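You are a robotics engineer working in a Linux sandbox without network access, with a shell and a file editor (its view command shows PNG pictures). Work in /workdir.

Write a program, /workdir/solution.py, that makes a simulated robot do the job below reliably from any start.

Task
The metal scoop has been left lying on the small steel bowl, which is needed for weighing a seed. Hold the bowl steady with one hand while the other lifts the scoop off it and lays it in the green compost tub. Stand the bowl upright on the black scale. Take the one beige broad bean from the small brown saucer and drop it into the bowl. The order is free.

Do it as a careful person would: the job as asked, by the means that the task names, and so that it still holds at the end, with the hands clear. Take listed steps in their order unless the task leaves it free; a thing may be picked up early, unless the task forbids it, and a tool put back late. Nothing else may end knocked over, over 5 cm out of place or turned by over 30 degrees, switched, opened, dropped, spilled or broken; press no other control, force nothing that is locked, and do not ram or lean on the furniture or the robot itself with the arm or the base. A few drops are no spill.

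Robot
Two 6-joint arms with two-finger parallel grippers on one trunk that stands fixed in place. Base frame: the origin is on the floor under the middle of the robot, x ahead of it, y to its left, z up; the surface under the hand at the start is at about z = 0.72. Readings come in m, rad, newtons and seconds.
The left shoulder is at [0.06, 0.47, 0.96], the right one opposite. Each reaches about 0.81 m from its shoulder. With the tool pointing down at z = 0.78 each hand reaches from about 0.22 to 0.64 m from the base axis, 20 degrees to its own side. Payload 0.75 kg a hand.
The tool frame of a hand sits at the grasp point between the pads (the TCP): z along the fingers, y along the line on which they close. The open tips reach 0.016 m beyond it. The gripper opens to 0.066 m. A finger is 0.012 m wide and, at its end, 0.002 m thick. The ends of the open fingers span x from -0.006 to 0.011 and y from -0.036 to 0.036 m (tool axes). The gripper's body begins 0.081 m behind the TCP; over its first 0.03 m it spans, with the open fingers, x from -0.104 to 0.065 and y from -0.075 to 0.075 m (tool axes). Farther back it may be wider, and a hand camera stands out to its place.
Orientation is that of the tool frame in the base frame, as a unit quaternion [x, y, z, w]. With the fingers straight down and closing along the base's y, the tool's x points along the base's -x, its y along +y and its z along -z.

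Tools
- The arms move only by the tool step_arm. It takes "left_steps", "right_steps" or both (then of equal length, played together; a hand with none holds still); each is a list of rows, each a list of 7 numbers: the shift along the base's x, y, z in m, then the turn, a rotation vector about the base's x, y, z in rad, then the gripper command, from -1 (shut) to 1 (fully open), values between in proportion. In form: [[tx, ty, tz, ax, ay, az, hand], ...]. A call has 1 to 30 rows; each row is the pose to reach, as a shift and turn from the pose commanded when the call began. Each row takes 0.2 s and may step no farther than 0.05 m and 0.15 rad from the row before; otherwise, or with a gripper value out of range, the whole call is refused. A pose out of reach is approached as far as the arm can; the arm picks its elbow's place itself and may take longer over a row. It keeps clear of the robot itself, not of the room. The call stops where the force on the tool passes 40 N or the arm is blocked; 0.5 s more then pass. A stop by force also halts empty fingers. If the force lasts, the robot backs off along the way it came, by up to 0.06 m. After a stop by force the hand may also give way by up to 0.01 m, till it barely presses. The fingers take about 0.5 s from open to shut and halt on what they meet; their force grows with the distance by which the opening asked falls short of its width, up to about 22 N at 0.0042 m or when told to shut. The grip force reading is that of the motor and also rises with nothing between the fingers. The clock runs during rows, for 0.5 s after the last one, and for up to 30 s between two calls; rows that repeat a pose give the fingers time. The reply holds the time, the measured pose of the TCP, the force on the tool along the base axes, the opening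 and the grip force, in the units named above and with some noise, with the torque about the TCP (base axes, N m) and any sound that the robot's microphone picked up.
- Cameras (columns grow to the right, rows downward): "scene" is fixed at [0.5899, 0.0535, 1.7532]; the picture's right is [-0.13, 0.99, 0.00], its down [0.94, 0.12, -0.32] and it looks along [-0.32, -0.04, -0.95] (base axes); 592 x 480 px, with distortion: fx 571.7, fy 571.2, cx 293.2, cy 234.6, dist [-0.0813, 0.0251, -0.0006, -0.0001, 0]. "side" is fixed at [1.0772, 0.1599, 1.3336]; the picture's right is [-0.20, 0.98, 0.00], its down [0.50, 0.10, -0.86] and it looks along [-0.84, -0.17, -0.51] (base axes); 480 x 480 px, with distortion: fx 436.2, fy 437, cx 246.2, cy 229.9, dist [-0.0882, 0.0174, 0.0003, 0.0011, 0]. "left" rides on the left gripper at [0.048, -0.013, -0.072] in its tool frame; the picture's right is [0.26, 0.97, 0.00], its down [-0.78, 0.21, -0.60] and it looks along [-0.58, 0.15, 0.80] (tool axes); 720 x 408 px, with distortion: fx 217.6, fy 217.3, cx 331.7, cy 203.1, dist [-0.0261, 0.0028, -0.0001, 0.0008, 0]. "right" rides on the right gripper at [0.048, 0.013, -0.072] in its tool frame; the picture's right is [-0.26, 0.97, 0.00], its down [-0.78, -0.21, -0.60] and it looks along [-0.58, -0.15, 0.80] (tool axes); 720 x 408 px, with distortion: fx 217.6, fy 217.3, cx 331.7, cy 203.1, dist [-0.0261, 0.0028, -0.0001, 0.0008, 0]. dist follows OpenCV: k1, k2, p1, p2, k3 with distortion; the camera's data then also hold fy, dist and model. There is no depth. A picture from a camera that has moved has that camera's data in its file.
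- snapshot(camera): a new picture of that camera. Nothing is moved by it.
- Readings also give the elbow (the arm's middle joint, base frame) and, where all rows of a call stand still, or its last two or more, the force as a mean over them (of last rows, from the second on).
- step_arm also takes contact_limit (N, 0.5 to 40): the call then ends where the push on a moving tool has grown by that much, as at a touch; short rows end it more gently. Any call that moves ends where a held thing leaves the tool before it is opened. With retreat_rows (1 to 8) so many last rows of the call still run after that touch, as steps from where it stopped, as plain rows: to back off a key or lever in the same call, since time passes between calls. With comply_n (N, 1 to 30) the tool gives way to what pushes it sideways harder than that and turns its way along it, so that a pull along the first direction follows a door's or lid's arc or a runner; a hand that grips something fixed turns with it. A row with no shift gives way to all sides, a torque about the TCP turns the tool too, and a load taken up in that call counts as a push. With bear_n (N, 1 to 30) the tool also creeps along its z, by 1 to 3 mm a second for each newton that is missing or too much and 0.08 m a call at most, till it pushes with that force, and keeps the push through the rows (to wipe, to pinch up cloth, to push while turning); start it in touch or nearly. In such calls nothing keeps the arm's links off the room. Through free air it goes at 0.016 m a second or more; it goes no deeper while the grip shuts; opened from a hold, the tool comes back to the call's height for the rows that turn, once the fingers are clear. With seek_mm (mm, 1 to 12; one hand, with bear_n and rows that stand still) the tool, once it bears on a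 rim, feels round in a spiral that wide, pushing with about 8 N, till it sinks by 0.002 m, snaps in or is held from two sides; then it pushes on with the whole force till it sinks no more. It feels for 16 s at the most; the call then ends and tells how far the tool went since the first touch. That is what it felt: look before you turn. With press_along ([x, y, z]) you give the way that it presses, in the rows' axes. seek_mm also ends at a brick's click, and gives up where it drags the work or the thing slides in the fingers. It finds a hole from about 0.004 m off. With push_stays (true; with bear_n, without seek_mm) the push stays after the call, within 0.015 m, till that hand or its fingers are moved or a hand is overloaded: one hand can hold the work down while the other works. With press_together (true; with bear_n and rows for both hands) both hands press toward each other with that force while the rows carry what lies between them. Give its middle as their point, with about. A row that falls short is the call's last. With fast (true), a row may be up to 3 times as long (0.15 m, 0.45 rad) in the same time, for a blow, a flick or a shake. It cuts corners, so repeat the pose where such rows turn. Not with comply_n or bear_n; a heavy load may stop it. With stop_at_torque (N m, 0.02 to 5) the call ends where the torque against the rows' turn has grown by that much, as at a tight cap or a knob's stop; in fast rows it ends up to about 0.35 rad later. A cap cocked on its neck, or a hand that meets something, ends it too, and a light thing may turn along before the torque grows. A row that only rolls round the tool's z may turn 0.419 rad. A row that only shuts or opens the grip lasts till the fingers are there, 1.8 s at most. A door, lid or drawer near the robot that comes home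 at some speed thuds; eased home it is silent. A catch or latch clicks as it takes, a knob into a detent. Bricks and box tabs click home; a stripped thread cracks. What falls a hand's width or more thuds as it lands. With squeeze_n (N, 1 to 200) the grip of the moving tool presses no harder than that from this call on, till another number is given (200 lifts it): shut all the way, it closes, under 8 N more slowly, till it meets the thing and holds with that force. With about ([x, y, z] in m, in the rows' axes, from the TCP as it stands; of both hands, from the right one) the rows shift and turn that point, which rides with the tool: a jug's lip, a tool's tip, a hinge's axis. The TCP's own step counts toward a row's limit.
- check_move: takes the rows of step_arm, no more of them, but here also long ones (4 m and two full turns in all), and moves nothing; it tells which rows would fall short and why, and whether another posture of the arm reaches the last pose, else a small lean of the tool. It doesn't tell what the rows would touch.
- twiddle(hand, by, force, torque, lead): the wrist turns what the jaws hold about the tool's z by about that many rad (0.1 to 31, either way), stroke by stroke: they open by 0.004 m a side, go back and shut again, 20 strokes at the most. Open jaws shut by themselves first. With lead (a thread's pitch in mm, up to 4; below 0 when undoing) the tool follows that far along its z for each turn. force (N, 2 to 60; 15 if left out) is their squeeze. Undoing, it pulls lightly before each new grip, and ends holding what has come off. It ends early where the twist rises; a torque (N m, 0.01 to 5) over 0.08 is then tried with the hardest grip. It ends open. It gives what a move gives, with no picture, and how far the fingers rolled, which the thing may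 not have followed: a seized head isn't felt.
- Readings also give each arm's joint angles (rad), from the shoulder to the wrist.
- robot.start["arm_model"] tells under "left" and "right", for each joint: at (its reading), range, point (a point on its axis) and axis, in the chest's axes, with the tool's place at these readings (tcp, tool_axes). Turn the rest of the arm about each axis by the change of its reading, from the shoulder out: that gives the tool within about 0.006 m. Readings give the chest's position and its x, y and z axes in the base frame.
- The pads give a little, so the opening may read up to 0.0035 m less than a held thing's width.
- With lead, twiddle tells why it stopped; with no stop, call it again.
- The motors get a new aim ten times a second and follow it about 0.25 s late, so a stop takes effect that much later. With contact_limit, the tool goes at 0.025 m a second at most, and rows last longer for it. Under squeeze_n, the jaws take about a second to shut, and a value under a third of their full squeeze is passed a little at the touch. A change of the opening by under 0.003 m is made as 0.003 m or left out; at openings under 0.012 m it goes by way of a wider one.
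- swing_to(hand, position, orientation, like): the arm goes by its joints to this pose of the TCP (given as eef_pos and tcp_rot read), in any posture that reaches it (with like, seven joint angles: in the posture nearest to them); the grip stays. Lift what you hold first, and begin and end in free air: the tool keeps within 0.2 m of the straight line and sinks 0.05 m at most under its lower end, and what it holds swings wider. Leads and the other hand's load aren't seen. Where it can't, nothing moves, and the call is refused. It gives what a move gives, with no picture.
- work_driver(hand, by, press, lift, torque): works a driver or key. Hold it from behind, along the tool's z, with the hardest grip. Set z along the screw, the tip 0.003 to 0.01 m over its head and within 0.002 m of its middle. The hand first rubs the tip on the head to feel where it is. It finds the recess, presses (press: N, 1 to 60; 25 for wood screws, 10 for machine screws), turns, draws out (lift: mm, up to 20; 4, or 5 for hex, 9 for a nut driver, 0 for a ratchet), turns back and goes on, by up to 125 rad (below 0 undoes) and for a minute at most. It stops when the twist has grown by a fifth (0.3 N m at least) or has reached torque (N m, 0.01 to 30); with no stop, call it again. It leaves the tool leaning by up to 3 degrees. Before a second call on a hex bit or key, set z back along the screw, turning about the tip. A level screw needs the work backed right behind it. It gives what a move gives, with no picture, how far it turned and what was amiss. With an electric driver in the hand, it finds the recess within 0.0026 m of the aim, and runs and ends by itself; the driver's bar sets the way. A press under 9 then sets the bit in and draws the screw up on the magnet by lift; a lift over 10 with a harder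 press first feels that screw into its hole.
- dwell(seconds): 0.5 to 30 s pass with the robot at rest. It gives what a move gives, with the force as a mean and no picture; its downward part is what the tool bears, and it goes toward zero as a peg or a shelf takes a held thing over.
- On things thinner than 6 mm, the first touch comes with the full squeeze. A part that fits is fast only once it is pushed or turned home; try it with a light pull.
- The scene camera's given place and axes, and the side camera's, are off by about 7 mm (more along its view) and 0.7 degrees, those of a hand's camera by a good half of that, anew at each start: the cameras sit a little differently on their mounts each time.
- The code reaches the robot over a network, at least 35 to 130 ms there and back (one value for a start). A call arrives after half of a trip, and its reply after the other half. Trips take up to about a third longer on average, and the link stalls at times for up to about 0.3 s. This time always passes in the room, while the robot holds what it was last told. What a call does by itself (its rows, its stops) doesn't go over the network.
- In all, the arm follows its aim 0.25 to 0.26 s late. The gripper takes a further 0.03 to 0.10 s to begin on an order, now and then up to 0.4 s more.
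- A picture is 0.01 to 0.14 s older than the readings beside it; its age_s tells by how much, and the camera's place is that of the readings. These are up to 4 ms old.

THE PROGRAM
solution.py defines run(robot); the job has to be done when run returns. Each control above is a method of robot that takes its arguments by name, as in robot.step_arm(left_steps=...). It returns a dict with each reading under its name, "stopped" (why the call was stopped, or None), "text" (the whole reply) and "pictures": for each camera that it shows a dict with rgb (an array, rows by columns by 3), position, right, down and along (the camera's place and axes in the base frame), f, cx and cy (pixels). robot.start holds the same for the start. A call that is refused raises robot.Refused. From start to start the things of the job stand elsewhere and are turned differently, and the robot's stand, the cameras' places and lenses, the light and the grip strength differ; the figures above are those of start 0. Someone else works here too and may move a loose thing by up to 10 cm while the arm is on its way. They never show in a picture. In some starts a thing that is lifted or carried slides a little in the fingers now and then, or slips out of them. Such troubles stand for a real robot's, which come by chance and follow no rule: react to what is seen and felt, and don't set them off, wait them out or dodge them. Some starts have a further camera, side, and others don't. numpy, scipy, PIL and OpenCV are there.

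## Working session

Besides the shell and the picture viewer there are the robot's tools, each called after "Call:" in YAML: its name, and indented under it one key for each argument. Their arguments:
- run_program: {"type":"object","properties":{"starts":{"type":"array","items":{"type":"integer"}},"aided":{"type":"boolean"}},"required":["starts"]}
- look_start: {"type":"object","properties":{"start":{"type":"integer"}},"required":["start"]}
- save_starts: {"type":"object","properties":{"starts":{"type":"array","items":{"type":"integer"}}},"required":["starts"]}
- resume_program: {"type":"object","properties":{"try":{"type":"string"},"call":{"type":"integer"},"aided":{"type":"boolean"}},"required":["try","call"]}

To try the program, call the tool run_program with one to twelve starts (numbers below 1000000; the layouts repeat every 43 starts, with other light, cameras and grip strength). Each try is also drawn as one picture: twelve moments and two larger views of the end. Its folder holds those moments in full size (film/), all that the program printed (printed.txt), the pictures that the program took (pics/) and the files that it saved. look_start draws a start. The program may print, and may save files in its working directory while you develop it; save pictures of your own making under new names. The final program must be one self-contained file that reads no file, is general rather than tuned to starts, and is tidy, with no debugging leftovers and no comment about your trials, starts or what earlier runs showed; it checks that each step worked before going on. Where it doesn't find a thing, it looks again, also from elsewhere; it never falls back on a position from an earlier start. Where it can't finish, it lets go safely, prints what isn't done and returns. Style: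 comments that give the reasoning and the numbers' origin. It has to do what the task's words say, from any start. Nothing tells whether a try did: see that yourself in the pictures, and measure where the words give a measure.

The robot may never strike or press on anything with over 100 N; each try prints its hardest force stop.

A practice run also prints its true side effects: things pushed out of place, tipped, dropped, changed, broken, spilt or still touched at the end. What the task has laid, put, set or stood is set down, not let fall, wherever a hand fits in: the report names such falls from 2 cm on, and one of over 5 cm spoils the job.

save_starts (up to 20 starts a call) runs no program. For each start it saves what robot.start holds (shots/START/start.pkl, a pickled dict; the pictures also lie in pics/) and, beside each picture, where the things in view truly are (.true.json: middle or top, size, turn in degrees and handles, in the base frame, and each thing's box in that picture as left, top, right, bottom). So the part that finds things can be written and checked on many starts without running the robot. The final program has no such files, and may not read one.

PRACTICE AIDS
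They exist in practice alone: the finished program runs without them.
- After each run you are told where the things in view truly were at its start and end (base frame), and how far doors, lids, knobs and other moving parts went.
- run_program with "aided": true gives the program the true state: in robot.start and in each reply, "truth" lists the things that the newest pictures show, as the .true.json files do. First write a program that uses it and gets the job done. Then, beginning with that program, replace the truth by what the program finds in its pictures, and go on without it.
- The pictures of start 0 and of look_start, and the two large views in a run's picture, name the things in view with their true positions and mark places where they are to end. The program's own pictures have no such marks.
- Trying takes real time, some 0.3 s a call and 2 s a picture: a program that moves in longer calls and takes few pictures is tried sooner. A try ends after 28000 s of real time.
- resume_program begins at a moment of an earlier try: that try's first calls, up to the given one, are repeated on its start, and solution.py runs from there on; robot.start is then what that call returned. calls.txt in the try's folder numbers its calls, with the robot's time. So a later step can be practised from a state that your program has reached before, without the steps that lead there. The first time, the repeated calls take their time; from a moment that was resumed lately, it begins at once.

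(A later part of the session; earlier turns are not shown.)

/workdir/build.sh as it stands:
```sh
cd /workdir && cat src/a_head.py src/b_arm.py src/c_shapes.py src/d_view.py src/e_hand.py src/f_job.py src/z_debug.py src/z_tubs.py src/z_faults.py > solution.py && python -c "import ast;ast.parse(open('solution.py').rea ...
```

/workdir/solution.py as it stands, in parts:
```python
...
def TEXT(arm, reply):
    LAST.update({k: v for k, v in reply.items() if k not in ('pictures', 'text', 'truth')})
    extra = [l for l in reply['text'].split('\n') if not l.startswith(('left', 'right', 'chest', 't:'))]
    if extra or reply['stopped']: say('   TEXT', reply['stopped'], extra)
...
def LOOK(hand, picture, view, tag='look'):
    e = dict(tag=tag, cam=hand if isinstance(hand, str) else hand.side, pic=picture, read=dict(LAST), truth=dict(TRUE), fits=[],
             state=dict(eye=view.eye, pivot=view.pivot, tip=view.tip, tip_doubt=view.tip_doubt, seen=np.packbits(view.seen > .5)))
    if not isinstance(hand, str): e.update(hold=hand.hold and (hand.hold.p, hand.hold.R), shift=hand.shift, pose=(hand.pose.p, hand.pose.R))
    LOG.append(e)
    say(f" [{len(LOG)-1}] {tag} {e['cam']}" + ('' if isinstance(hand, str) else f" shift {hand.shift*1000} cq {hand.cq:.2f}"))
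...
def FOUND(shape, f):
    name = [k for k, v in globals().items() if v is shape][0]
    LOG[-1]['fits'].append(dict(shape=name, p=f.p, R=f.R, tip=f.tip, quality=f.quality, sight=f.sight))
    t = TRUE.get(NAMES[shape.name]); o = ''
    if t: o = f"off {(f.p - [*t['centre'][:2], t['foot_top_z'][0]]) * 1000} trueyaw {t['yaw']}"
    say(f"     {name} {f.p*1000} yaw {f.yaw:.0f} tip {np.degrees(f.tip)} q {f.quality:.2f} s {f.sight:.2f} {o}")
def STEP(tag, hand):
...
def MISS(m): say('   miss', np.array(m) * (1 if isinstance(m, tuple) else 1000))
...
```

Call:
run_program:
  starts: [88,98,132,133,134,136,137,138]

```text
start 88: the program ran to its end; ended at 243 s after 149 calls; force stops 0; side effects: none; picture: runs/023_start88/film.png
truly, at the start (base frame, m): weighing dish middle [0.405, 0.0, 0.743], turned -90.0 degrees; compost scoop middle [0.405, -0.009, 0.778], turned -89.0 degrees; compost tub middle [0.337, 0.293, 0.765], turned -158.0 degrees; seed scale pan top [0.393, -0.25, 0.738], turned -90.0 degrees; broad bean seed middle [0.28, -0.1, 0.727], turned -90.0 degrees; seed scale middle [0.375, -0.25, 0.729], turned -90.0 degrees; bean saucer middle [0.28, -0.1, 0.73], turned -90.0 degrees; seed scale tare button middle [0.289, -0.305, 0.739], slid to -0.0 (shut 0.0, open 0.002); wire card holder middle [0.637, -0.33, 0.983], turned -90.0 degrees; tansy leaves middle [0.665, -0.141, 0.844], turned to 0.1 degrees (shut 0.0, open 75.0); tansy leaves middle [0.625, -0.02, 0.842], turned to 0.3 degrees (shut 0.0, open 75.0); tansy leaves middle [0.666, -0.088, 0.831], turned to 0.0 degrees (shut 0.0, open 75.0); comfrey leaves middle [0.621, 0.266, 0.861], turned to 0.0 degrees (shut 0.0, open 75.0); comfrey leaves middle [0.616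, 0.311, 0.871], turned to 0.2 degrees (shut 0.0, open 75.0); tansy leaves middle [0.64, 0.033, 0.844], turned to -0.0 degrees (shut 0.0, open 75.0); tansy plant middle [0.668, -0.119, 0.766], turned -86.0 degrees
truly, at the end (base frame, m): weighing dish middle [0.395, -0.25, 0.761], turned -141.0 degrees; compost scoop middle [0.341, 0.29, 0.762], turned -133.0 degrees; compost tub middle [0.337, 0.293, 0.765], turned -158.0 degrees; seed scale pan top [0.393, -0.25, 0.738], turned -90.0 degrees; broad bean seed middle [0.396, -0.254, 0.745], turned -86.0 degrees; seed scale tare button middle [0.289, -0.305, 0.739], slid to -0.0 (shut 0.0, open 0.002); seed scale middle [0.375, -0.25, 0.729], turned -90.0 degrees; comfrey leaves middle [0.607, 0.41, 0.88], turned to 0.6 degrees (shut 0.0, open 75.0); wire card holder middle [0.637, -0.33, 0.983], turned -90.0 degrees; comfrey leaves middle [0.616, 0.311, 0.871], turned to 0.2 degrees (shut 0.0, open 75.0); comfrey leaves middle [0.621, 0.266, 0.861], turned to 0.0 degrees (shut 0.0, open 75.0); comfrey leaves middle [0.641, 0.386, 0.872], turned to -0.3 degrees (shut 0.0, open 75.0); bean saucer middle [0.275, -0.1, 0.73], turned -90.0 degrees; tagetes leaves middle [0.669, -0.439, 0.882], turned to 0.1 degrees (shut 0.0, open 75.0); comfrey plant middle [0.622, 0.284, 0.769], turned -93.0 degrees; comfrey plant middle [0.63, 0.402, 0.769], turned -87.0 degrees
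truly, parts that move: seed scale tare button slides from 0 (shut) to 2 (open) mm: -0 at the start, -0 to -0 on the way, -0 at the end; tansy leaves turns from 0 (shut) to 75 (open) degrees: 0.1 at the start, 0 to 0.1 on the way, 0 at the end; tansy leaves turns from 0 (shut) to 75 (open) degrees: 0.3 at the start, -0 to 0.3 on the way, -0 at the end; comfrey leaves turns from 0 (shut) to 75 (open) degrees: 0 at the start, 0 to 0.2 on the way, 0 at the end; comfrey leaves turns from 0 (shut) to 75 (open) degrees: 0.6 at the start, -0.3 to 0.6 on the way, -0.3 at the end; tagetes leaves turns from 0 (shut) to 75 (open) degrees: 0.1 at the start, 0.1 to 0.1 on the way, 0.1 at the end; tansy leaves turns from 0 (shut) to 75 (open) degrees: 0.3 at the start, 0.3 to 0.3 on the way, 0.3 at the end; comfrey leaves turns from 0 (shut) to 75 (open) degrees: 0 at the start, 0 to 0.6 on the way, 0.6 at the end
Done.

start 98: the program ran to its end; ended at 270 s after 168 calls; force stops 0; side effects: none; picture: runs/023_start98/film.png
truly, at the start (base frame, m): weighing dish middle [0.355, 0.0, 0.743], turned -90.0 degrees; compost scoop middle [0.355, -0.01, 0.778], turned -89.0 degrees; compost tub middle [0.313, 0.313, 0.765], turned 85.0 degrees; seed scale pan top [0.343, -0.25, 0.738], turned -90.0 degrees; broad bean seed middle [0.23, -0.1, 0.727], turned -90.0 degrees; comfrey leaves middle [0.571, 0.266, 0.861], turned to 0.0 degrees (shut 0.0, open 75.0); tansy leaves middle [0.575, -0.02, 0.842], turned to 0.3 degrees (shut 0.0, open 75.0); comfrey leaves middle [0.566, 0.311, 0.871], turned to 0.2 degrees (shut 0.0, open 75.0); bean saucer middle [0.23, -0.1, 0.73], turned -90.0 degrees; wire card holder middle [0.587, -0.33, 0.983], turned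 -90.0 degrees; seed scale middle [0.325, -0.25, 0.729], turned -90.0 degrees; tansy leaves middle [0.615, -0.141, 0.844], turned to 0.1 degrees (shut 0.0, open 75.0); tansy leaves middle [0.616, -0.088, 0.831], turned to 0.0 degrees (shut 0.0, open 75.0); tansy leaves middle [0.59, 0.032, 0.844], turned to -0.0 degrees (shut 0.0, open 75.0); seed scale tare button middle [0.239, -0.305, 0.739], slid to -0.0 (shut 0.0, open 0.002); comfrey leaves middle [0.557, 0.41, 0.88], turned to 0.6 degrees (shut 0.0, open 75.0)
truly, at the end (base frame, m): weighing dish middle [0.349, -0.249, 0.761], turned -140.0 degrees; compost scoop middle [0.305, 0.298, 0.762], turned -131.0 degrees; compost tub middle [0.313, 0.313, 0.765], turned 85.0 degrees; seed scale pan top [0.343, -0.25, 0.738], turned -90.0 degrees; broad bean seed middle [0.352, -0.256, 0.745], turned -87.0 degrees; wire card holder middle [0.587, -0.33, 0.983], turned -90.0 degrees; comfrey leaves middle [0.557, 0.41, 0.88], turned to 0.6 degrees (shut 0.0, open 75.0); seed scale tare button middle [0.239, -0.305, 0.739], slid to -0.0 (shut 0.0, open 0.002); comfrey leaves middle [0.566, 0.311, 0.871], turned to 0.2 degrees (shut 0.0, open 75.0); seed scale middle [0.325, -0.25, 0.729], turned -90.0 degrees; comfrey leaves middle [0.591, 0.385, 0.872], turned to -0.3 degrees (shut 0.0, open 75.0); comfrey leaves middle [0.571, 0.266, 0.861], turned to 0.0 degrees (shut 0.0, open 75.0); tagetes leaves middle [0.619, -0.439, 0.882], turned to 0.1 degrees (shut 0.0, open 75.0); comfrey plant middle [0.572, 0.284, 0.769], turned -93.0 degrees; comfrey plant middle [0.58, 0.402, 0.769], turned -87.0 degrees; tagetes leaves middle [0.614, -0.536, 0.88], turned to -0.0 degrees (shut 0.0, open 75.0)
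truly, parts that move: comfrey leaves turns from 0 (shut) to 75 (open) degrees: 0 at the start, 0 to 0.2 on the way, 0 at the end; tansy leaves turns from 0 (shut) to 75 (open) degrees: 0.3 at the start, -0 to 0.3 on the way, 0.3 at the end; tansy leaves turns from 0 (shut) to 75 (open) degrees: 0.1 at the start, 0 to 0.1 on the way, 0 at the end; seed scale tare button slides from 0 (shut) to 2 (open) mm: -0 at the start, -0 to -0 on the way, -0 at the end; comfrey leaves turns from 0 (shut) to 75 (open) degrees: 0.6 at the start, -0.3 to 0.6 on the way, -0.3 at the end; tagetes leaves turns from 0 (shut) to 75 (open) degrees: 0.1 at the start, 0.1 to 0.1 on the way, 0.1 at the end; tagetes leaves turns from 0 (shut) to 75 (open) degrees: -0 at the start, -0 to -0 on the way, -0 at the end; tansy leaves turns from 0 (shut) to 75 (open) degrees: 0.1 at the start, 0.1 to 0.3 on the way, 0.1 at the end
Done.

start 132: the program ran to its end; ended at 255 s after 150 calls; force stops 0; side effects: none; picture: runs/023_start132/film.png
truly, at the start (base frame, m): weighing dish middle [0.405, 0.05, 0.743], turned -90.0 degrees; compost scoop middle [0.405, 0.04, 0.778], turned -89.0 degrees; compost tub middle [0.361, 0.384, 0.765], turned 102.0 degrees; seed scale pan top [0.393, -0.2, 0.738], turned -90.0 degrees; broad bean seed middle [0.28, -0.05, 0.727], turned -90.0 degrees; bean saucer middle [0.28, -0.05, 0.73], turned -90.0 degrees; seed scale middle [0.375, -0.2, 0.729], turned -90.0 degrees; comfrey leaves middle [0.621, 0.316, 0.861], turned to 0.0 degrees (shut 0.0, open 75.0); seed scale tare button middle [0.289, -0.255, 0.739], slid to -0.0 (shut 0.0, open 0.002); comfrey leaves middle [0.616, 0.361, 0.871], turned to 0.2 degrees (shut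 0.0, open 75.0); tansy leaves middle [0.625, 0.03, 0.842], turned to 0.3 degrees (shut 0.0, open 75.0); tansy leaves middle [0.64, 0.082, 0.844], turned to -0.0 degrees (shut 0.0, open 75.0); tansy leaves middle [0.665, -0.091, 0.844], turned to 0.1 degrees (shut 0.0, open 75.0); tansy leaves middle [0.666, -0.039, 0.831], turned to 0.0 degrees (shut 0.0, open 75.0); wire card holder middle [0.637, -0.28, 0.983], turned -90.0 degrees; comfrey plant middle [0.622, 0.334, 0.769], turned -93.0 degrees
truly, at the end (base frame, m): weighing dish middle [0.4, -0.199, 0.761], turned -137.0 degrees; compost scoop middle [0.357, 0.387, 0.76], turned -108.0 degrees; compost tub middle [0.361, 0.384, 0.765], turned 102.0 degrees; seed scale pan top [0.393, -0.2, 0.738], turned -90.0 degrees; broad bean seed middle [0.396, -0.206, 0.745], turned -79.0 degrees; seed scale tare button middle [0.289, -0.255, 0.739], slid to -0.0 (shut 0.0, open 0.002); seed scale middle [0.375, -0.2, 0.729], turned -90.0 degrees; wire card holder middle [0.637, -0.28, 0.983], turned -90.0 degrees; comfrey leaves middle [0.616, 0.361, 0.871], turned to 0.2 degrees (shut 0.0, open 75.0); comfrey leaves middle [0.607, 0.46, 0.88], turned to 0.6 degrees (shut 0.0, open 75.0); comfrey leaves middle [0.621, 0.316, 0.861], turned to 0.0 degrees (shut 0.0, open 75.0); comfrey leaves middle [0.641, 0.435, 0.872], turned to -0.3 degrees (shut 0.0, open 75.0); tagetes leaves middle [0.669, -0.389, 0.882], turned to 0.1 degrees (shut 0.0, open 75.0); tagetes leaves middle [0.664, -0.486, 0.88], turned to -0.0 degrees (shut 0.0, open 75.0); comfrey plant middle [0.622, 0.334, 0.769], turned -93.0 degrees; bean saucer middle [0.282, -0.049, 0.73], turned -90.0 degrees
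truly, parts that move: comfrey leaves turns from 0 (shut) to 75 (open) degrees: 0 at the start, 0 to 0.2 on the way, 0 at the end; seed scale tare button slides from 0 (shut) to 2 (open) mm: -0 at the start, -0 to -0 on the way, -0 at the end; tansy leaves turns from 0 (shut) to 75 (open) degrees: 0.3 at the start, -0 to 0.3 on the way, 0.3 at the end; tansy leaves turns from 0 (shut) to 75 (open) degrees: 0.1 at the start, 0 to 0.1 on the way, 0 at the end; comfrey leaves turns from 0 (shut) to 75 (open) degrees: 0.6 at the start, -0.3 to 0.6 on the way, -0.3 at the end; tagetes leaves turns from 0 (shut) to 75 (open) degrees: 0.1 at the start, 0.1 to 0.1 on the way, 0.1 at the end; tagetes leaves turns from 0 (shut) to 75 (open) degrees: -0 at the start, -0 to -0 on the way, -0 at the end; tagetes leaves turns from 0 (shut) to 75 (open) degrees: 0.1 at the start, 0.1 to 0.1 on the way, 0.1 at the end
Done.

start 133: the program ran to its end; ended at 262 s after 154 calls; force stops 0; side effects: none; picture: runs/023_start133/film.png
truly, at the start (base frame, m): weighing dish middle [0.455, -0.05, 0.743], turned -90.0 degrees; compost scoop middle [0.455, -0.059, 0.778], turned -89.0 degrees; compost tub middle [0.358, 0.307, 0.765], turned -178.0 degrees; seed scale pan top [0.443, -0.3, 0.738], turned -90.0 degrees; broad bean seed middle [0.33, -0.15, 0.727], turned -90.0 degrees; bean saucer middle [0.33, -0.15, 0.73], turned -90.0 degrees; seed scale middle [0.425, -0.3, 0.729], turned -90.0 degrees; seed scale tare button middle [0.339, -0.355, 0.739], slid to -0.0 (shut 0.0, open 0.002); tansy leaves middle [0.675, -0.07, 0.842], turned to 0.3 degrees (shut 0.0, open 75.0); tansy leaves middle [0.715, -0.191, 0.844], turned to 0.1 degrees (shut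 0.0, open 75.0); tansy leaves middle [0.69, -0.017, 0.844], turned to -0.0 degrees (shut 0.0, open 75.0); wire card holder middle [0.687, -0.38, 0.983], turned -90.0 degrees; tansy leaves middle [0.716, -0.138, 0.831], turned to 0.0 degrees (shut 0.0, open 75.0)
truly, at the end (base frame, m): weighing dish middle [0.451, -0.296, 0.761], turned -134.0 degrees; compost scoop middle [0.356, 0.297, 0.761], turned -155.0 degrees; compost tub middle [0.358, 0.307, 0.765], turned -178.0 degrees; seed scale pan top [0.443, -0.3, 0.738], turned -90.0 degrees; broad bean seed middle [0.45, -0.296, 0.745], turned -75.0 degrees; seed scale tare button middle [0.339, -0.355, 0.739], slid to -0.0 (shut 0.0, open 0.002); seed scale middle [0.425, -0.3, 0.729], turned -90.0 degrees; bean saucer middle [0.329, -0.149, 0.73], turned -90.0 degrees; comfrey leaves middle [0.657, 0.36, 0.88], turned to 0.6 degrees (shut 0.0, open 75.0); wire card holder middle [0.687, -0.38, 0.983], turned -90.0 degrees; comfrey leaves middle [0.666, 0.261, 0.871], turned to 0.2 degrees (shut 0.0, open 75.0); comfrey leaves middle [0.691, 0.336, 0.872], turned to -0.3 degrees (shut 0.0, open 75.0); comfrey leaves middle [0.671, 0.216, 0.861], turned to 0.0 degrees (shut 0.0, open 75.0)
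truly, parts that move: seed scale tare button slides from 0 (shut) to 2 (open) mm: -0 at the start, -0 to -0 on the way, -0 at the end; tansy leaves turns from 0 (shut) to 75 (open) degrees: 0.3 at the start, -0 to 0.3 on the way, -0 at the end; tansy leaves turns from 0 (shut) to 75 (open) degrees: 0.1 at the start, 0 to 0.1 on the way, 0 at the end; comfrey leaves turns from 0 (shut) to 75 (open) degrees: 0.6 at the start, -0.3 to 0.6 on the way, -0.3 at the end; comfrey leaves turns from 0 (shut) to 75 (open) degrees: 0.2 at the start, 0 to 0.2 on the way, 0 at the end; tagetes leaves turns from 0 (shut) to 75 (open) degrees: 0.1 at the start, 0.1 to 0.1 on the way, 0.1 at the end; comfrey leaves turns from 0 (shut) to 75 (open) degrees: 0 at the start, 0 to 0.6 on the way, 0.6 at the end; tansy leaves turns from 0 (shut) to 75 (open) degrees: 0.3 at the start, 0.3 to 0.3 on the way, 0.3 at the end
Done.

start 134: the program ran to its end; ended at 248 s after 148 calls; force stops 0; side effects: none; picture: runs/023_start134/film.png
truly, at the start (base frame, m): weighing dish middle [0.455, -0.05, 0.743], turned -90.0 degrees; compost scoop middle [0.455, -0.059, 0.778], turned -89.0 degrees; compost tub middle [0.334, 0.32, 0.765], turned -94.0 degrees; seed scale pan top [0.443, -0.3, 0.738], turned -90.0 degrees; broad bean seed middle [0.33, -0.15, 0.727], turned -90.0 degrees; bean saucer middle [0.33, -0.15, 0.73], turned -90.0 degrees; seed scale middle [0.425, -0.3, 0.729], turned -90.0 degrees; seed scale tare button middle [0.339, -0.355, 0.739], slid to -0.0 (shut 0.0, open 0.002); comfrey leaves middle [0.671, 0.216, 0.861], turned to 0.0 degrees (shut 0.0, open 75.0); comfrey leaves middle [0.666, 0.261, 0.871], turned to 0.2 degrees (shut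 0.0, open 75.0); tansy leaves middle [0.674, -0.07, 0.842], turned to 0.3 degrees (shut 0.0, open 75.0); tansy leaves middle [0.69, -0.018, 0.844], turned to -0.0 degrees (shut 0.0, open 75.0); comfrey leaves middle [0.657, 0.36, 0.88], turned to 0.6 degrees (shut 0.0, open 75.0); tansy leaves middle [0.715, -0.191, 0.844], turned to 0.1 degrees (shut 0.0, open 75.0); tansy leaves middle [0.716, -0.139, 0.831], turned to 0.0 degrees (shut 0.0, open 75.0); comfrey plant middle [0.672, 0.234, 0.769], turned -93.0 degrees
truly, at the end (base frame, m): weighing dish middle [0.447, -0.299, 0.761], turned -133.0 degrees; compost scoop middle [0.332, 0.329, 0.762], turned -127.0 degrees; compost tub middle [0.334, 0.32, 0.765], turned -94.0 degrees; seed scale pan top [0.443, -0.3, 0.738], turned -90.0 degrees; broad bean seed middle [0.447, -0.303, 0.745], turned -81.0 degrees; seed scale tare button middle [0.339, -0.355, 0.739], slid to -0.0 (shut 0.0, open 0.002); seed scale middle [0.425, -0.3, 0.729], turned -90.0 degrees; bean saucer middle [0.329, -0.149, 0.73], turned -89.0 degrees; comfrey leaves middle [0.657, 0.36, 0.88], turned to 0.6 degrees (shut 0.0, open 75.0); wire card holder middle [0.687, -0.38, 0.983], turned -90.0 degrees; comfrey leaves middle [0.666, 0.261, 0.871], turned to 0.2 degrees (shut 0.0, open 75.0); comfrey leaves middle [0.691, 0.335, 0.872], turned to -0.3 degrees (shut 0.0, open 75.0); comfrey leaves middle [0.671, 0.216, 0.861], turned to 0.0 degrees (shut 0.0, open 75.0)
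truly, parts that move: seed scale tare button slides from 0 (shut) to 2 (open) mm: -0 at the start, -0 to -0 on the way, -0 at the end; comfrey leaves turns from 0 (shut) to 75 (open) degrees: 0 at the start, 0 to 0.2 on the way, 0 at the end; tansy leaves turns from 0 (shut) to 75 (open) degrees: 0.3 at the start, -0 to 0.3 on the way, -0 at the end; comfrey leaves turns from 0 (shut) to 75 (open) degrees: 0.6 at the start, -0.3 to 0.6 on the way, -0.3 at the end; tansy leaves turns from 0 (shut) to 75 (open) degrees: 0.1 at the start, 0 to 0.1 on the way, 0 at the end; tagetes leaves turns from 0 (shut) to 75 (open) degrees: 0.1 at the start, 0.1 to 0.1 on the way, 0.1 at the end; comfrey leaves turns from 0 (shut) to 75 (open) degrees: 0 at the start, 0 to 0.6 on the way, 0.6 at the end; tansy leaves turns from 0 (shut) to 75 (open) degrees: 0.3 at the start, 0.3 to 0.3 on the way, 0.3 at the end
Done.

start 136: the program ran to its end; ended at 251 s after 147 calls; force stops 0; side effects: none; picture: runs/023_start136/film.png
truly, at the start (base frame, m): weighing dish middle [0.405, 0.0, 0.743], turned -90.0 degrees; compost scoop middle [0.405, -0.009, 0.778], turned -89.0 degrees; compost tub middle [0.384, 0.264, 0.765], turned 87.0 degrees; seed scale pan top [0.393, -0.25, 0.738], turned -90.0 degrees; broad bean seed middle [0.28, -0.1, 0.727], turned -90.0 degrees; bean saucer middle [0.28, -0.1, 0.73], turned -90.0 degrees; comfrey leaves middle [0.621, 0.266, 0.861], turned to 0.0 degrees (shut 0.0, open 75.0); comfrey leaves middle [0.616, 0.311, 0.871], turned to 0.2 degrees (shut 0.0, open 75.0); tansy leaves middle [0.64, 0.033, 0.844], turned to -0.0 degrees (shut 0.0, open 75.0); seed scale middle [0.375, -0.25, 0.729], turned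 -90.0 degrees; seed scale tare button middle [0.289, -0.305, 0.739], slid to -0.0 (shut 0.0, open 0.002); tansy leaves middle [0.625, -0.02, 0.842], turned to 0.3 degrees (shut 0.0, open 75.0); comfrey leaves middle [0.607, 0.41, 0.88], turned to 0.6 degrees (shut 0.0, open 75.0); comfrey plant middle [0.622, 0.284, 0.769], turned -93.0 degrees; comfrey leaves middle [0.641, 0.386, 0.872], turned to -0.3 degrees (shut 0.0, open 75.0); tansy plant middle [0.638, 0.008, 0.766], turned -93.0 degrees
truly, at the end (base frame, m): weighing dish middle [0.398, -0.251, 0.761], turned -139.0 degrees; compost scoop middle [0.386, 0.267, 0.761], turned -129.0 degrees; compost tub middle [0.384, 0.264, 0.765], turned 87.0 degrees; seed scale pan top [0.393, -0.25, 0.738], turned -90.0 degrees; broad bean seed middle [0.401, -0.258, 0.745], turned -83.0 degrees; seed scale tare button middle [0.289, -0.305, 0.739], slid to -0.0 (shut 0.0, open 0.002); seed scale middle [0.375, -0.25, 0.729], turned -90.0 degrees; wire card holder middle [0.637, -0.33, 0.983], turned -90.0 degrees; comfrey leaves middle [0.607, 0.41, 0.88], turned to 0.6 degrees (shut 0.0, open 75.0); comfrey leaves middle [0.616, 0.311, 0.871], turned to 0.2 degrees (shut 0.0, open 75.0); comfrey leaves middle [0.621, 0.266, 0.861], turned to 0.0 degrees (shut 0.0, open 75.0); comfrey leaves middle [0.641, 0.386, 0.872], turned to -0.3 degrees (shut 0.0, open 75.0); bean saucer middle [0.283, -0.1, 0.73], turned -90.0 degrees; tagetes leaves middle [0.669, -0.439, 0.882], turned to 0.1 degrees (shut 0.0, open 75.0); comfrey plant middle [0.622, 0.284, 0.769], turned -93.0 degrees; comfrey plant middle [0.63, 0.402, 0.769], turned -87.0 degrees
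truly, parts that move: comfrey leaves turns from 0 (shut) to 75 (open) degrees: 0 at the start, 0 to 0.2 on the way, 0 at the end; tansy leaves turns from 0 (shut) to 75 (open) degrees: -0 at the start, -0 to 0.3 on the way, 0.3 at the end; seed scale tare button slides from 0 (shut) to 2 (open) mm: -0 at the start, -0 to -0 on the way, -0 at the end; comfrey leaves turns from 0 (shut) to 75 (open) degrees: 0.6 at the start, -0.3 to 0.6 on the way, -0.3 at the end; tansy leaves turns from 0 (shut) to 75 (open) degrees: 0.3 at the start, -0 to 0.3 on the way, 0.3 at the end; tagetes leaves turns from 0 (shut) to 75 (open) degrees: 0.1 at the start, 0.1 to 0.1 on the way, 0.1 at the end; tansy leaves turns from 0 (shut) to 75 (open) degrees: 0.1 at the start, 0 to 0.1 on the way, 0 at the end; tansy leaves turns from 0 (shut) to 75 (open) degrees: 0.3 at the start, 0.3 to 0.3 on the way, 0.3 at the end
Done.

start 137: the program ran to its end; ended at 254 s after 146 calls; force stops 0; side effects: none; picture: runs/023_start137/film.png
truly, at the start (base frame, m): weighing dish middle [0.405, -0.05, 0.743], turned -90.0 degrees; compost scoop middle [0.405, -0.059, 0.778], turned -89.0 degrees; compost tub middle [0.338, 0.245, 0.765], turned -27.0 degrees; seed scale pan top [0.393, -0.3, 0.738], turned -90.0 degrees; broad bean seed middle [0.28, -0.15, 0.727], turned -90.0 degrees; comfrey leaves middle [0.621, 0.216, 0.861], turned to 0.0 degrees (shut 0.0, open 75.0); comfrey leaves middle [0.616, 0.261, 0.871], turned to 0.2 degrees (shut 0.0, open 75.0); seed scale middle [0.375, -0.3, 0.729], turned -90.0 degrees; bean saucer middle [0.28, -0.15, 0.73], turned -90.0 degrees; comfrey leaves middle [0.607, 0.36, 0.88], turned to 0.6 degrees (shut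 0.0, open 75.0); tansy leaves middle [0.64, -0.018, 0.844], turned to -0.0 degrees (shut 0.0, open 75.0); comfrey plant middle [0.622, 0.234, 0.769], turned -93.0 degrees; comfrey leaves middle [0.641, 0.335, 0.872], turned to -0.3 degrees (shut 0.0, open 75.0); seed scale tare button middle [0.289, -0.355, 0.739], slid to -0.0 (shut 0.0, open 0.002); wire card holder middle [0.637, -0.38, 0.983], turned -90.0 degrees; tansy leaves middle [0.624, -0.07, 0.842], turned to 0.3 degrees (shut 0.0, open 75.0)
truly, at the end (base frame, m): weighing dish middle [0.401, -0.297, 0.761], turned -137.0 degrees; compost scoop middle [0.351, 0.239, 0.76], turned -61.0 degrees; compost tub middle [0.338, 0.246, 0.765], turned -27.0 degrees; seed scale pan top [0.393, -0.3, 0.738], turned -90.0 degrees; broad bean seed middle [0.4, -0.302, 0.745], turned -85.0 degrees; seed scale tare button middle [0.289, -0.355, 0.739], slid to -0.0 (shut 0.0, open 0.002); seed scale middle [0.375, -0.3, 0.729], turned -90.0 degrees; comfrey leaves middle [0.607, 0.36, 0.88], turned to 0.6 degrees (shut 0.0, open 75.0); wire card holder middle [0.637, -0.38, 0.983], turned -90.0 degrees; bean saucer middle [0.276, -0.149, 0.73], turned -90.0 degrees; comfrey leaves middle [0.616, 0.261, 0.871], turned to 0.2 degrees (shut 0.0, open 75.0); comfrey leaves middle [0.641, 0.335, 0.872], turned to -0.3 degrees (shut 0.0, open 75.0); comfrey leaves middle [0.621, 0.216, 0.861], turned to 0.0 degrees (shut 0.0, open 75.0); tagetes leaves middle [0.669, -0.489, 0.882], turned to 0.1 degrees (shut 0.0, open 75.0); comfrey plant middle [0.63, 0.352, 0.769], turned -87.0 degrees
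truly, parts that move: comfrey leaves turns from 0 (shut) to 75 (open) degrees: 0 at the start, 0 to 0.2 on the way, 0 at the end; comfrey leaves turns from 0 (shut) to 75 (open) degrees: 0.6 at the start, -0.3 to 0.6 on the way, -0.3 at the end; tansy leaves turns from 0 (shut) to 75 (open) degrees: -0 at the start, -0 to 0.3 on the way, -0 at the end; seed scale tare button slides from 0 (shut) to 2 (open) mm: -0 at the start, -0 to -0 on the way, -0 at the end; tansy leaves turns from 0 (shut) to 75 (open) degrees: 0.1 at the start, 0 to 0.1 on the way, 0 at the end; tagetes leaves turns from 0 (shut) to 75 (open) degrees: 0.1 at the start, 0.1 to 0.1 on the way, 0.1 at the end; comfrey leaves turns from 0 (shut) to 75 (open) degrees: 0.6 at the start, 0 to 0.6 on the way, 0.6 at the end; tansy leaves turns from 0 (shut) to 75 (open) degrees: 0.3 at the start, 0.3 to 0.3 on the way, 0.3 at the end
Done.

start 138: the program ran to its end; ended at 261 s after 150 calls; force stops 0; side effects: none; picture: runs/023_start138/film.png
truly, at the start (base frame, m): weighing dish middle [0.405, -0.05, 0.743], turned -90.0 degrees; compost scoop middle [0.405, -0.06, 0.778], turned -89.0 degrees; compost tub middle [0.358, 0.253, 0.765], turned -74.0 degrees; seed scale pan top [0.393, -0.3, 0.738], turned -90.0 degrees; broad bean seed middle [0.28, -0.15, 0.727], turned -90.0 degrees; bean saucer middle [0.28, -0.15, 0.73], turned -90.0 degrees; seed scale middle [0.375, -0.3, 0.729], turned -90.0 degrees; seed scale tare button middle [0.289, -0.355, 0.739], slid to -0.0 (shut 0.0, open 0.002); tansy leaves middle [0.624, -0.07, 0.842], turned to 0.3 degrees (shut 0.0, open 75.0); wire card holder middle [0.637, -0.38, 0.983], turned -90.0 degrees; tansy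 leaves middle [0.64, -0.018, 0.844], turned to -0.0 degrees (shut 0.0, open 75.0); comfrey leaves middle [0.621, 0.216, 0.861], turned to 0.0 degrees (shut 0.0, open 75.0); tansy leaves middle [0.665, -0.191, 0.844], turned to 0.1 degrees (shut 0.0, open 75.0); comfrey leaves middle [0.616, 0.261, 0.871], turned to 0.2 degrees (shut 0.0, open 75.0); tansy leaves middle [0.666, -0.139, 0.831], turned to 0.0 degrees (shut 0.0, open 75.0)
truly, at the end (base frame, m): weighing dish middle [0.401, -0.295, 0.761], turned -136.0 degrees; compost scoop middle [0.358, 0.269, 0.762], turned -107.0 degrees; compost tub middle [0.358, 0.253, 0.765], turned -74.0 degrees; seed scale pan top [0.393, -0.3, 0.738], turned -90.0 degrees; broad bean seed middle [0.394, -0.304, 0.745], turned -90.0 degrees; seed scale tare button middle [0.289, -0.355, 0.739], slid to -0.0 (shut 0.0, open 0.002); seed scale middle [0.375, -0.3, 0.729], turned -90.0 degrees; wire card holder middle [0.637, -0.38, 0.983], turned -90.0 degrees; comfrey leaves middle [0.607, 0.36, 0.88], turned to 0.6 degrees (shut 0.0, open 75.0); bean saucer middle [0.283, -0.147, 0.73], turned -90.0 degrees; comfrey leaves middle [0.616, 0.261, 0.871], turned to 0.2 degrees (shut 0.0, open 75.0); comfrey leaves middle [0.641, 0.335, 0.872], turned to -0.3 degrees (shut 0.0, open 75.0); comfrey leaves middle [0.621, 0.216, 0.861], turned to 0.0 degrees (shut 0.0, open 75.0); tagetes leaves middle [0.669, -0.489, 0.882], turned to 0.1 degrees (shut 0.0, open 75.0); comfrey plant middle [0.63, 0.352, 0.769], turned -87.0 degrees
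truly, parts that move: seed scale tare button slides from 0 (shut) to 2 (open) mm: -0 at the start, -0 to -0 on the way, -0 at the end; tansy leaves turns from 0 (shut) to 75 (open) degrees: 0.3 at the start, -0 to 0.3 on the way, 0.3 at the end; comfrey leaves turns from 0 (shut) to 75 (open) degrees: 0 at the start, 0 to 0.2 on the way, 0 at the end; tansy leaves turns from 0 (shut) to 75 (open) degrees: 0.1 at the start, 0 to 0.1 on the way, 0 at the end; comfrey leaves turns from 0 (shut) to 75 (open) degrees: 0.6 at the start, -0.3 to 0.6 on the way, -0.3 at the end; tagetes leaves turns from 0 (shut) to 75 (open) degrees: 0.1 at the start, 0.1 to 0.1 on the way, 0.1 at the end; tansy leaves turns from 0 (shut) to 75 (open) degrees: 0.3 at the start, 0.3 to 0.3 on the way, 0.3 at the end; comfrey leaves turns from 0 (shut) to 75 (open) degrees: 0 at the start, 0 to 0.6 on the way, 0.6 at the end
Done.
```

```bash
cd /workdir; cp -r src src_023
grep -n -i "start[s]\? [0-9]\|trial\|debug\|truth\|earlier run\|pickle\|open(\|[A-Z]\{4,\}(" final.py | head; echo ---; grep -n -A7 "def overview\|def run\|    def look(\|    def take(" final.py | cut -c1-130; python - <<'E'
import re
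t=open('/workdir/final.py').read()
print([ (i+1) for i,l in enumerate(t.split('\n')) if l!=l.rstrip()], len(re.findall(r'\n{4,}',t)), len(re.findall(r'\n\n\n +\S',t)))
E
awk '/def drop_bean/{f=1} f' final.py | sed -n '18,200p'
```

```text
20:UP = np.array([0.0, 0.0, 1.0])
26:class Trouble(Exception):
32:def unit(v):
33:    v = np.asarray(v, float)
34:    return v / np.linalg.norm(v, axis=-1, keepdims=True)
37:def turn(rotvec):
38:    return Rotation.from_rotvec(rotvec).as_matrix()
41:def rotvec(matrix):
42:    return Rotation.from_matrix(matrix).as_rotvec()
46:    return turn(UP * np.radians(angle))
---
795:    def look(self, past_load=True):
796-        """A new picture, with the fingers and, if need be, the load left out."""
797-        picture = self.robot.snapshot(camera=self.side)["pictures"][self.side]
798-        if self.gap > 0.012 and not self.load:      # the fingers' inner edges show only with a gap between them
799-            self.calibrate(picture)
800-        view = View(picture)
801-        view.eye = view.eye + self.pose.R @ self.shift
802-        view.pivot, view.tip, view.tip_doubt = self.pose.p, self.tip, 0.06      # rad: half the largest error
--
824:    def take(self, shape, hold, squeeze=200):
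825-        """Shut the fingers on a thing whose place in the hand is to be `hold`."""
826-        self.grip(0, squeeze)
827-        if self.gap < EMPTY:
828-            raise Trouble(f"the fingers shut beside the {shape.name}")
829-        self.load, self.hold, self.taken = shape, hold, self.pose
830-
831-    def check_grip(self):
--
978:    def overview(self, camera):
979-        """A fixed camera's picture, with the arms and the deck left out."""
980-        picture = self.robot.snapshot(camera=camera)["pictures"][camera]
981-        view = View(picture)
982-        view.hide(self.left.bulk() + self.right.bulk() + [DECK])
983-        return view
984-
985-    def hints(self, hand, shape, height):
--
1556:def run(robot):
1557-    Job(robot).do()
[] 0 0
    def bean_in_bowl(self):
        self.right.hover(self.places[BOWL.name].p)
        return self.bean_in(BOWL_ON_SCALE, BOWL_FLOOR, 0.05)

    def move_bean(self):
        """The third step. Someone may shift the bowl while the hand is away, so it is checked on the pan again."""
        if self.right.load is not BEAN:
            if BEAN.name in self.places:
                self.move_bowl()
                if self.bean_in_bowl():
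                    return
            self.fetch_bean()
        self.drop_bean()
        self.move_bowl()
        if not self.bean_in_bowl():
            raise Trouble("the bean does not lie in the bowl")

    # ------------------------------------------------------------ the whole

    def survey(self):
        """Find the tub and the scale while the hands are empty and their cameras see well."""
        self.left.park()
        self.right.park()
        self.find_tub()
        self.locate(self.right, SCALE)

    def recover(self):
        """After a mishap: note where a load was lost, and take empty hands out of the way."""
        for hand in (self.left, self.right):
            hand.rest_a_while()
            if hand.load and hand.gap < EMPTY:
                self.places[hand.load.name] = Place((hand.true_pose() @ hand.hold).p, np.eye(3))
                hand.load = None
            if not hand.load:
                hand.grip(max(hand.opening, 0.019))     # enough to free a rim, and not so wide as to push things
                hand.withdraw()

    def attempt(self, step):
        """Try a step up to four times. Returns whether it worked."""
        for count in range(4):
            try:
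                if count:
                    self.recover()
                step()
                return True
            except (Trouble, self.robot.Refused) as trouble:
                print(f"{step.__name__}: {trouble}")
        return False

    def let_go(self):
        """Leave both hands empty and clear of the things."""
        for hand in (self.left, self.right):
            self.attempt(hand.let_go)

    def do(self):
        """Work through the steps. One is tried if the one before has got far enough to clear its way."""
        self.attempt(self.survey)
        undone = []
        for step, needed, text in ((self.move_scoop, SCALE, "scoop laid in the tub"),
                                   (self.move_bowl, SCOOP, "bowl stood on the scale"),
                                   (self.move_bean, BOWL, "bean dropped into the bowl")):
            if needed.name not in self.places or not self.attempt(step):
                undone.append(text)
                self.let_go()
        self.let_go()
        print("Not done: " + "; ".join(undone) if undone else "Done.")


def run(robot):
    Job(robot).do()
```

```bash
cd /workdir; cp final.py solution.py; python -c "import solution; print(solution.run)"; grep -c "TEXT(\|STEP(\|FOUND(\|LOOK(\|MISS(\|truth\|pickle" solution.py; md5sum solution.py
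```

```text
<function run at 0x7f33a7a11c60>
0
8bb351dfd39846e64d2758a24e48c75b  solution.py
```

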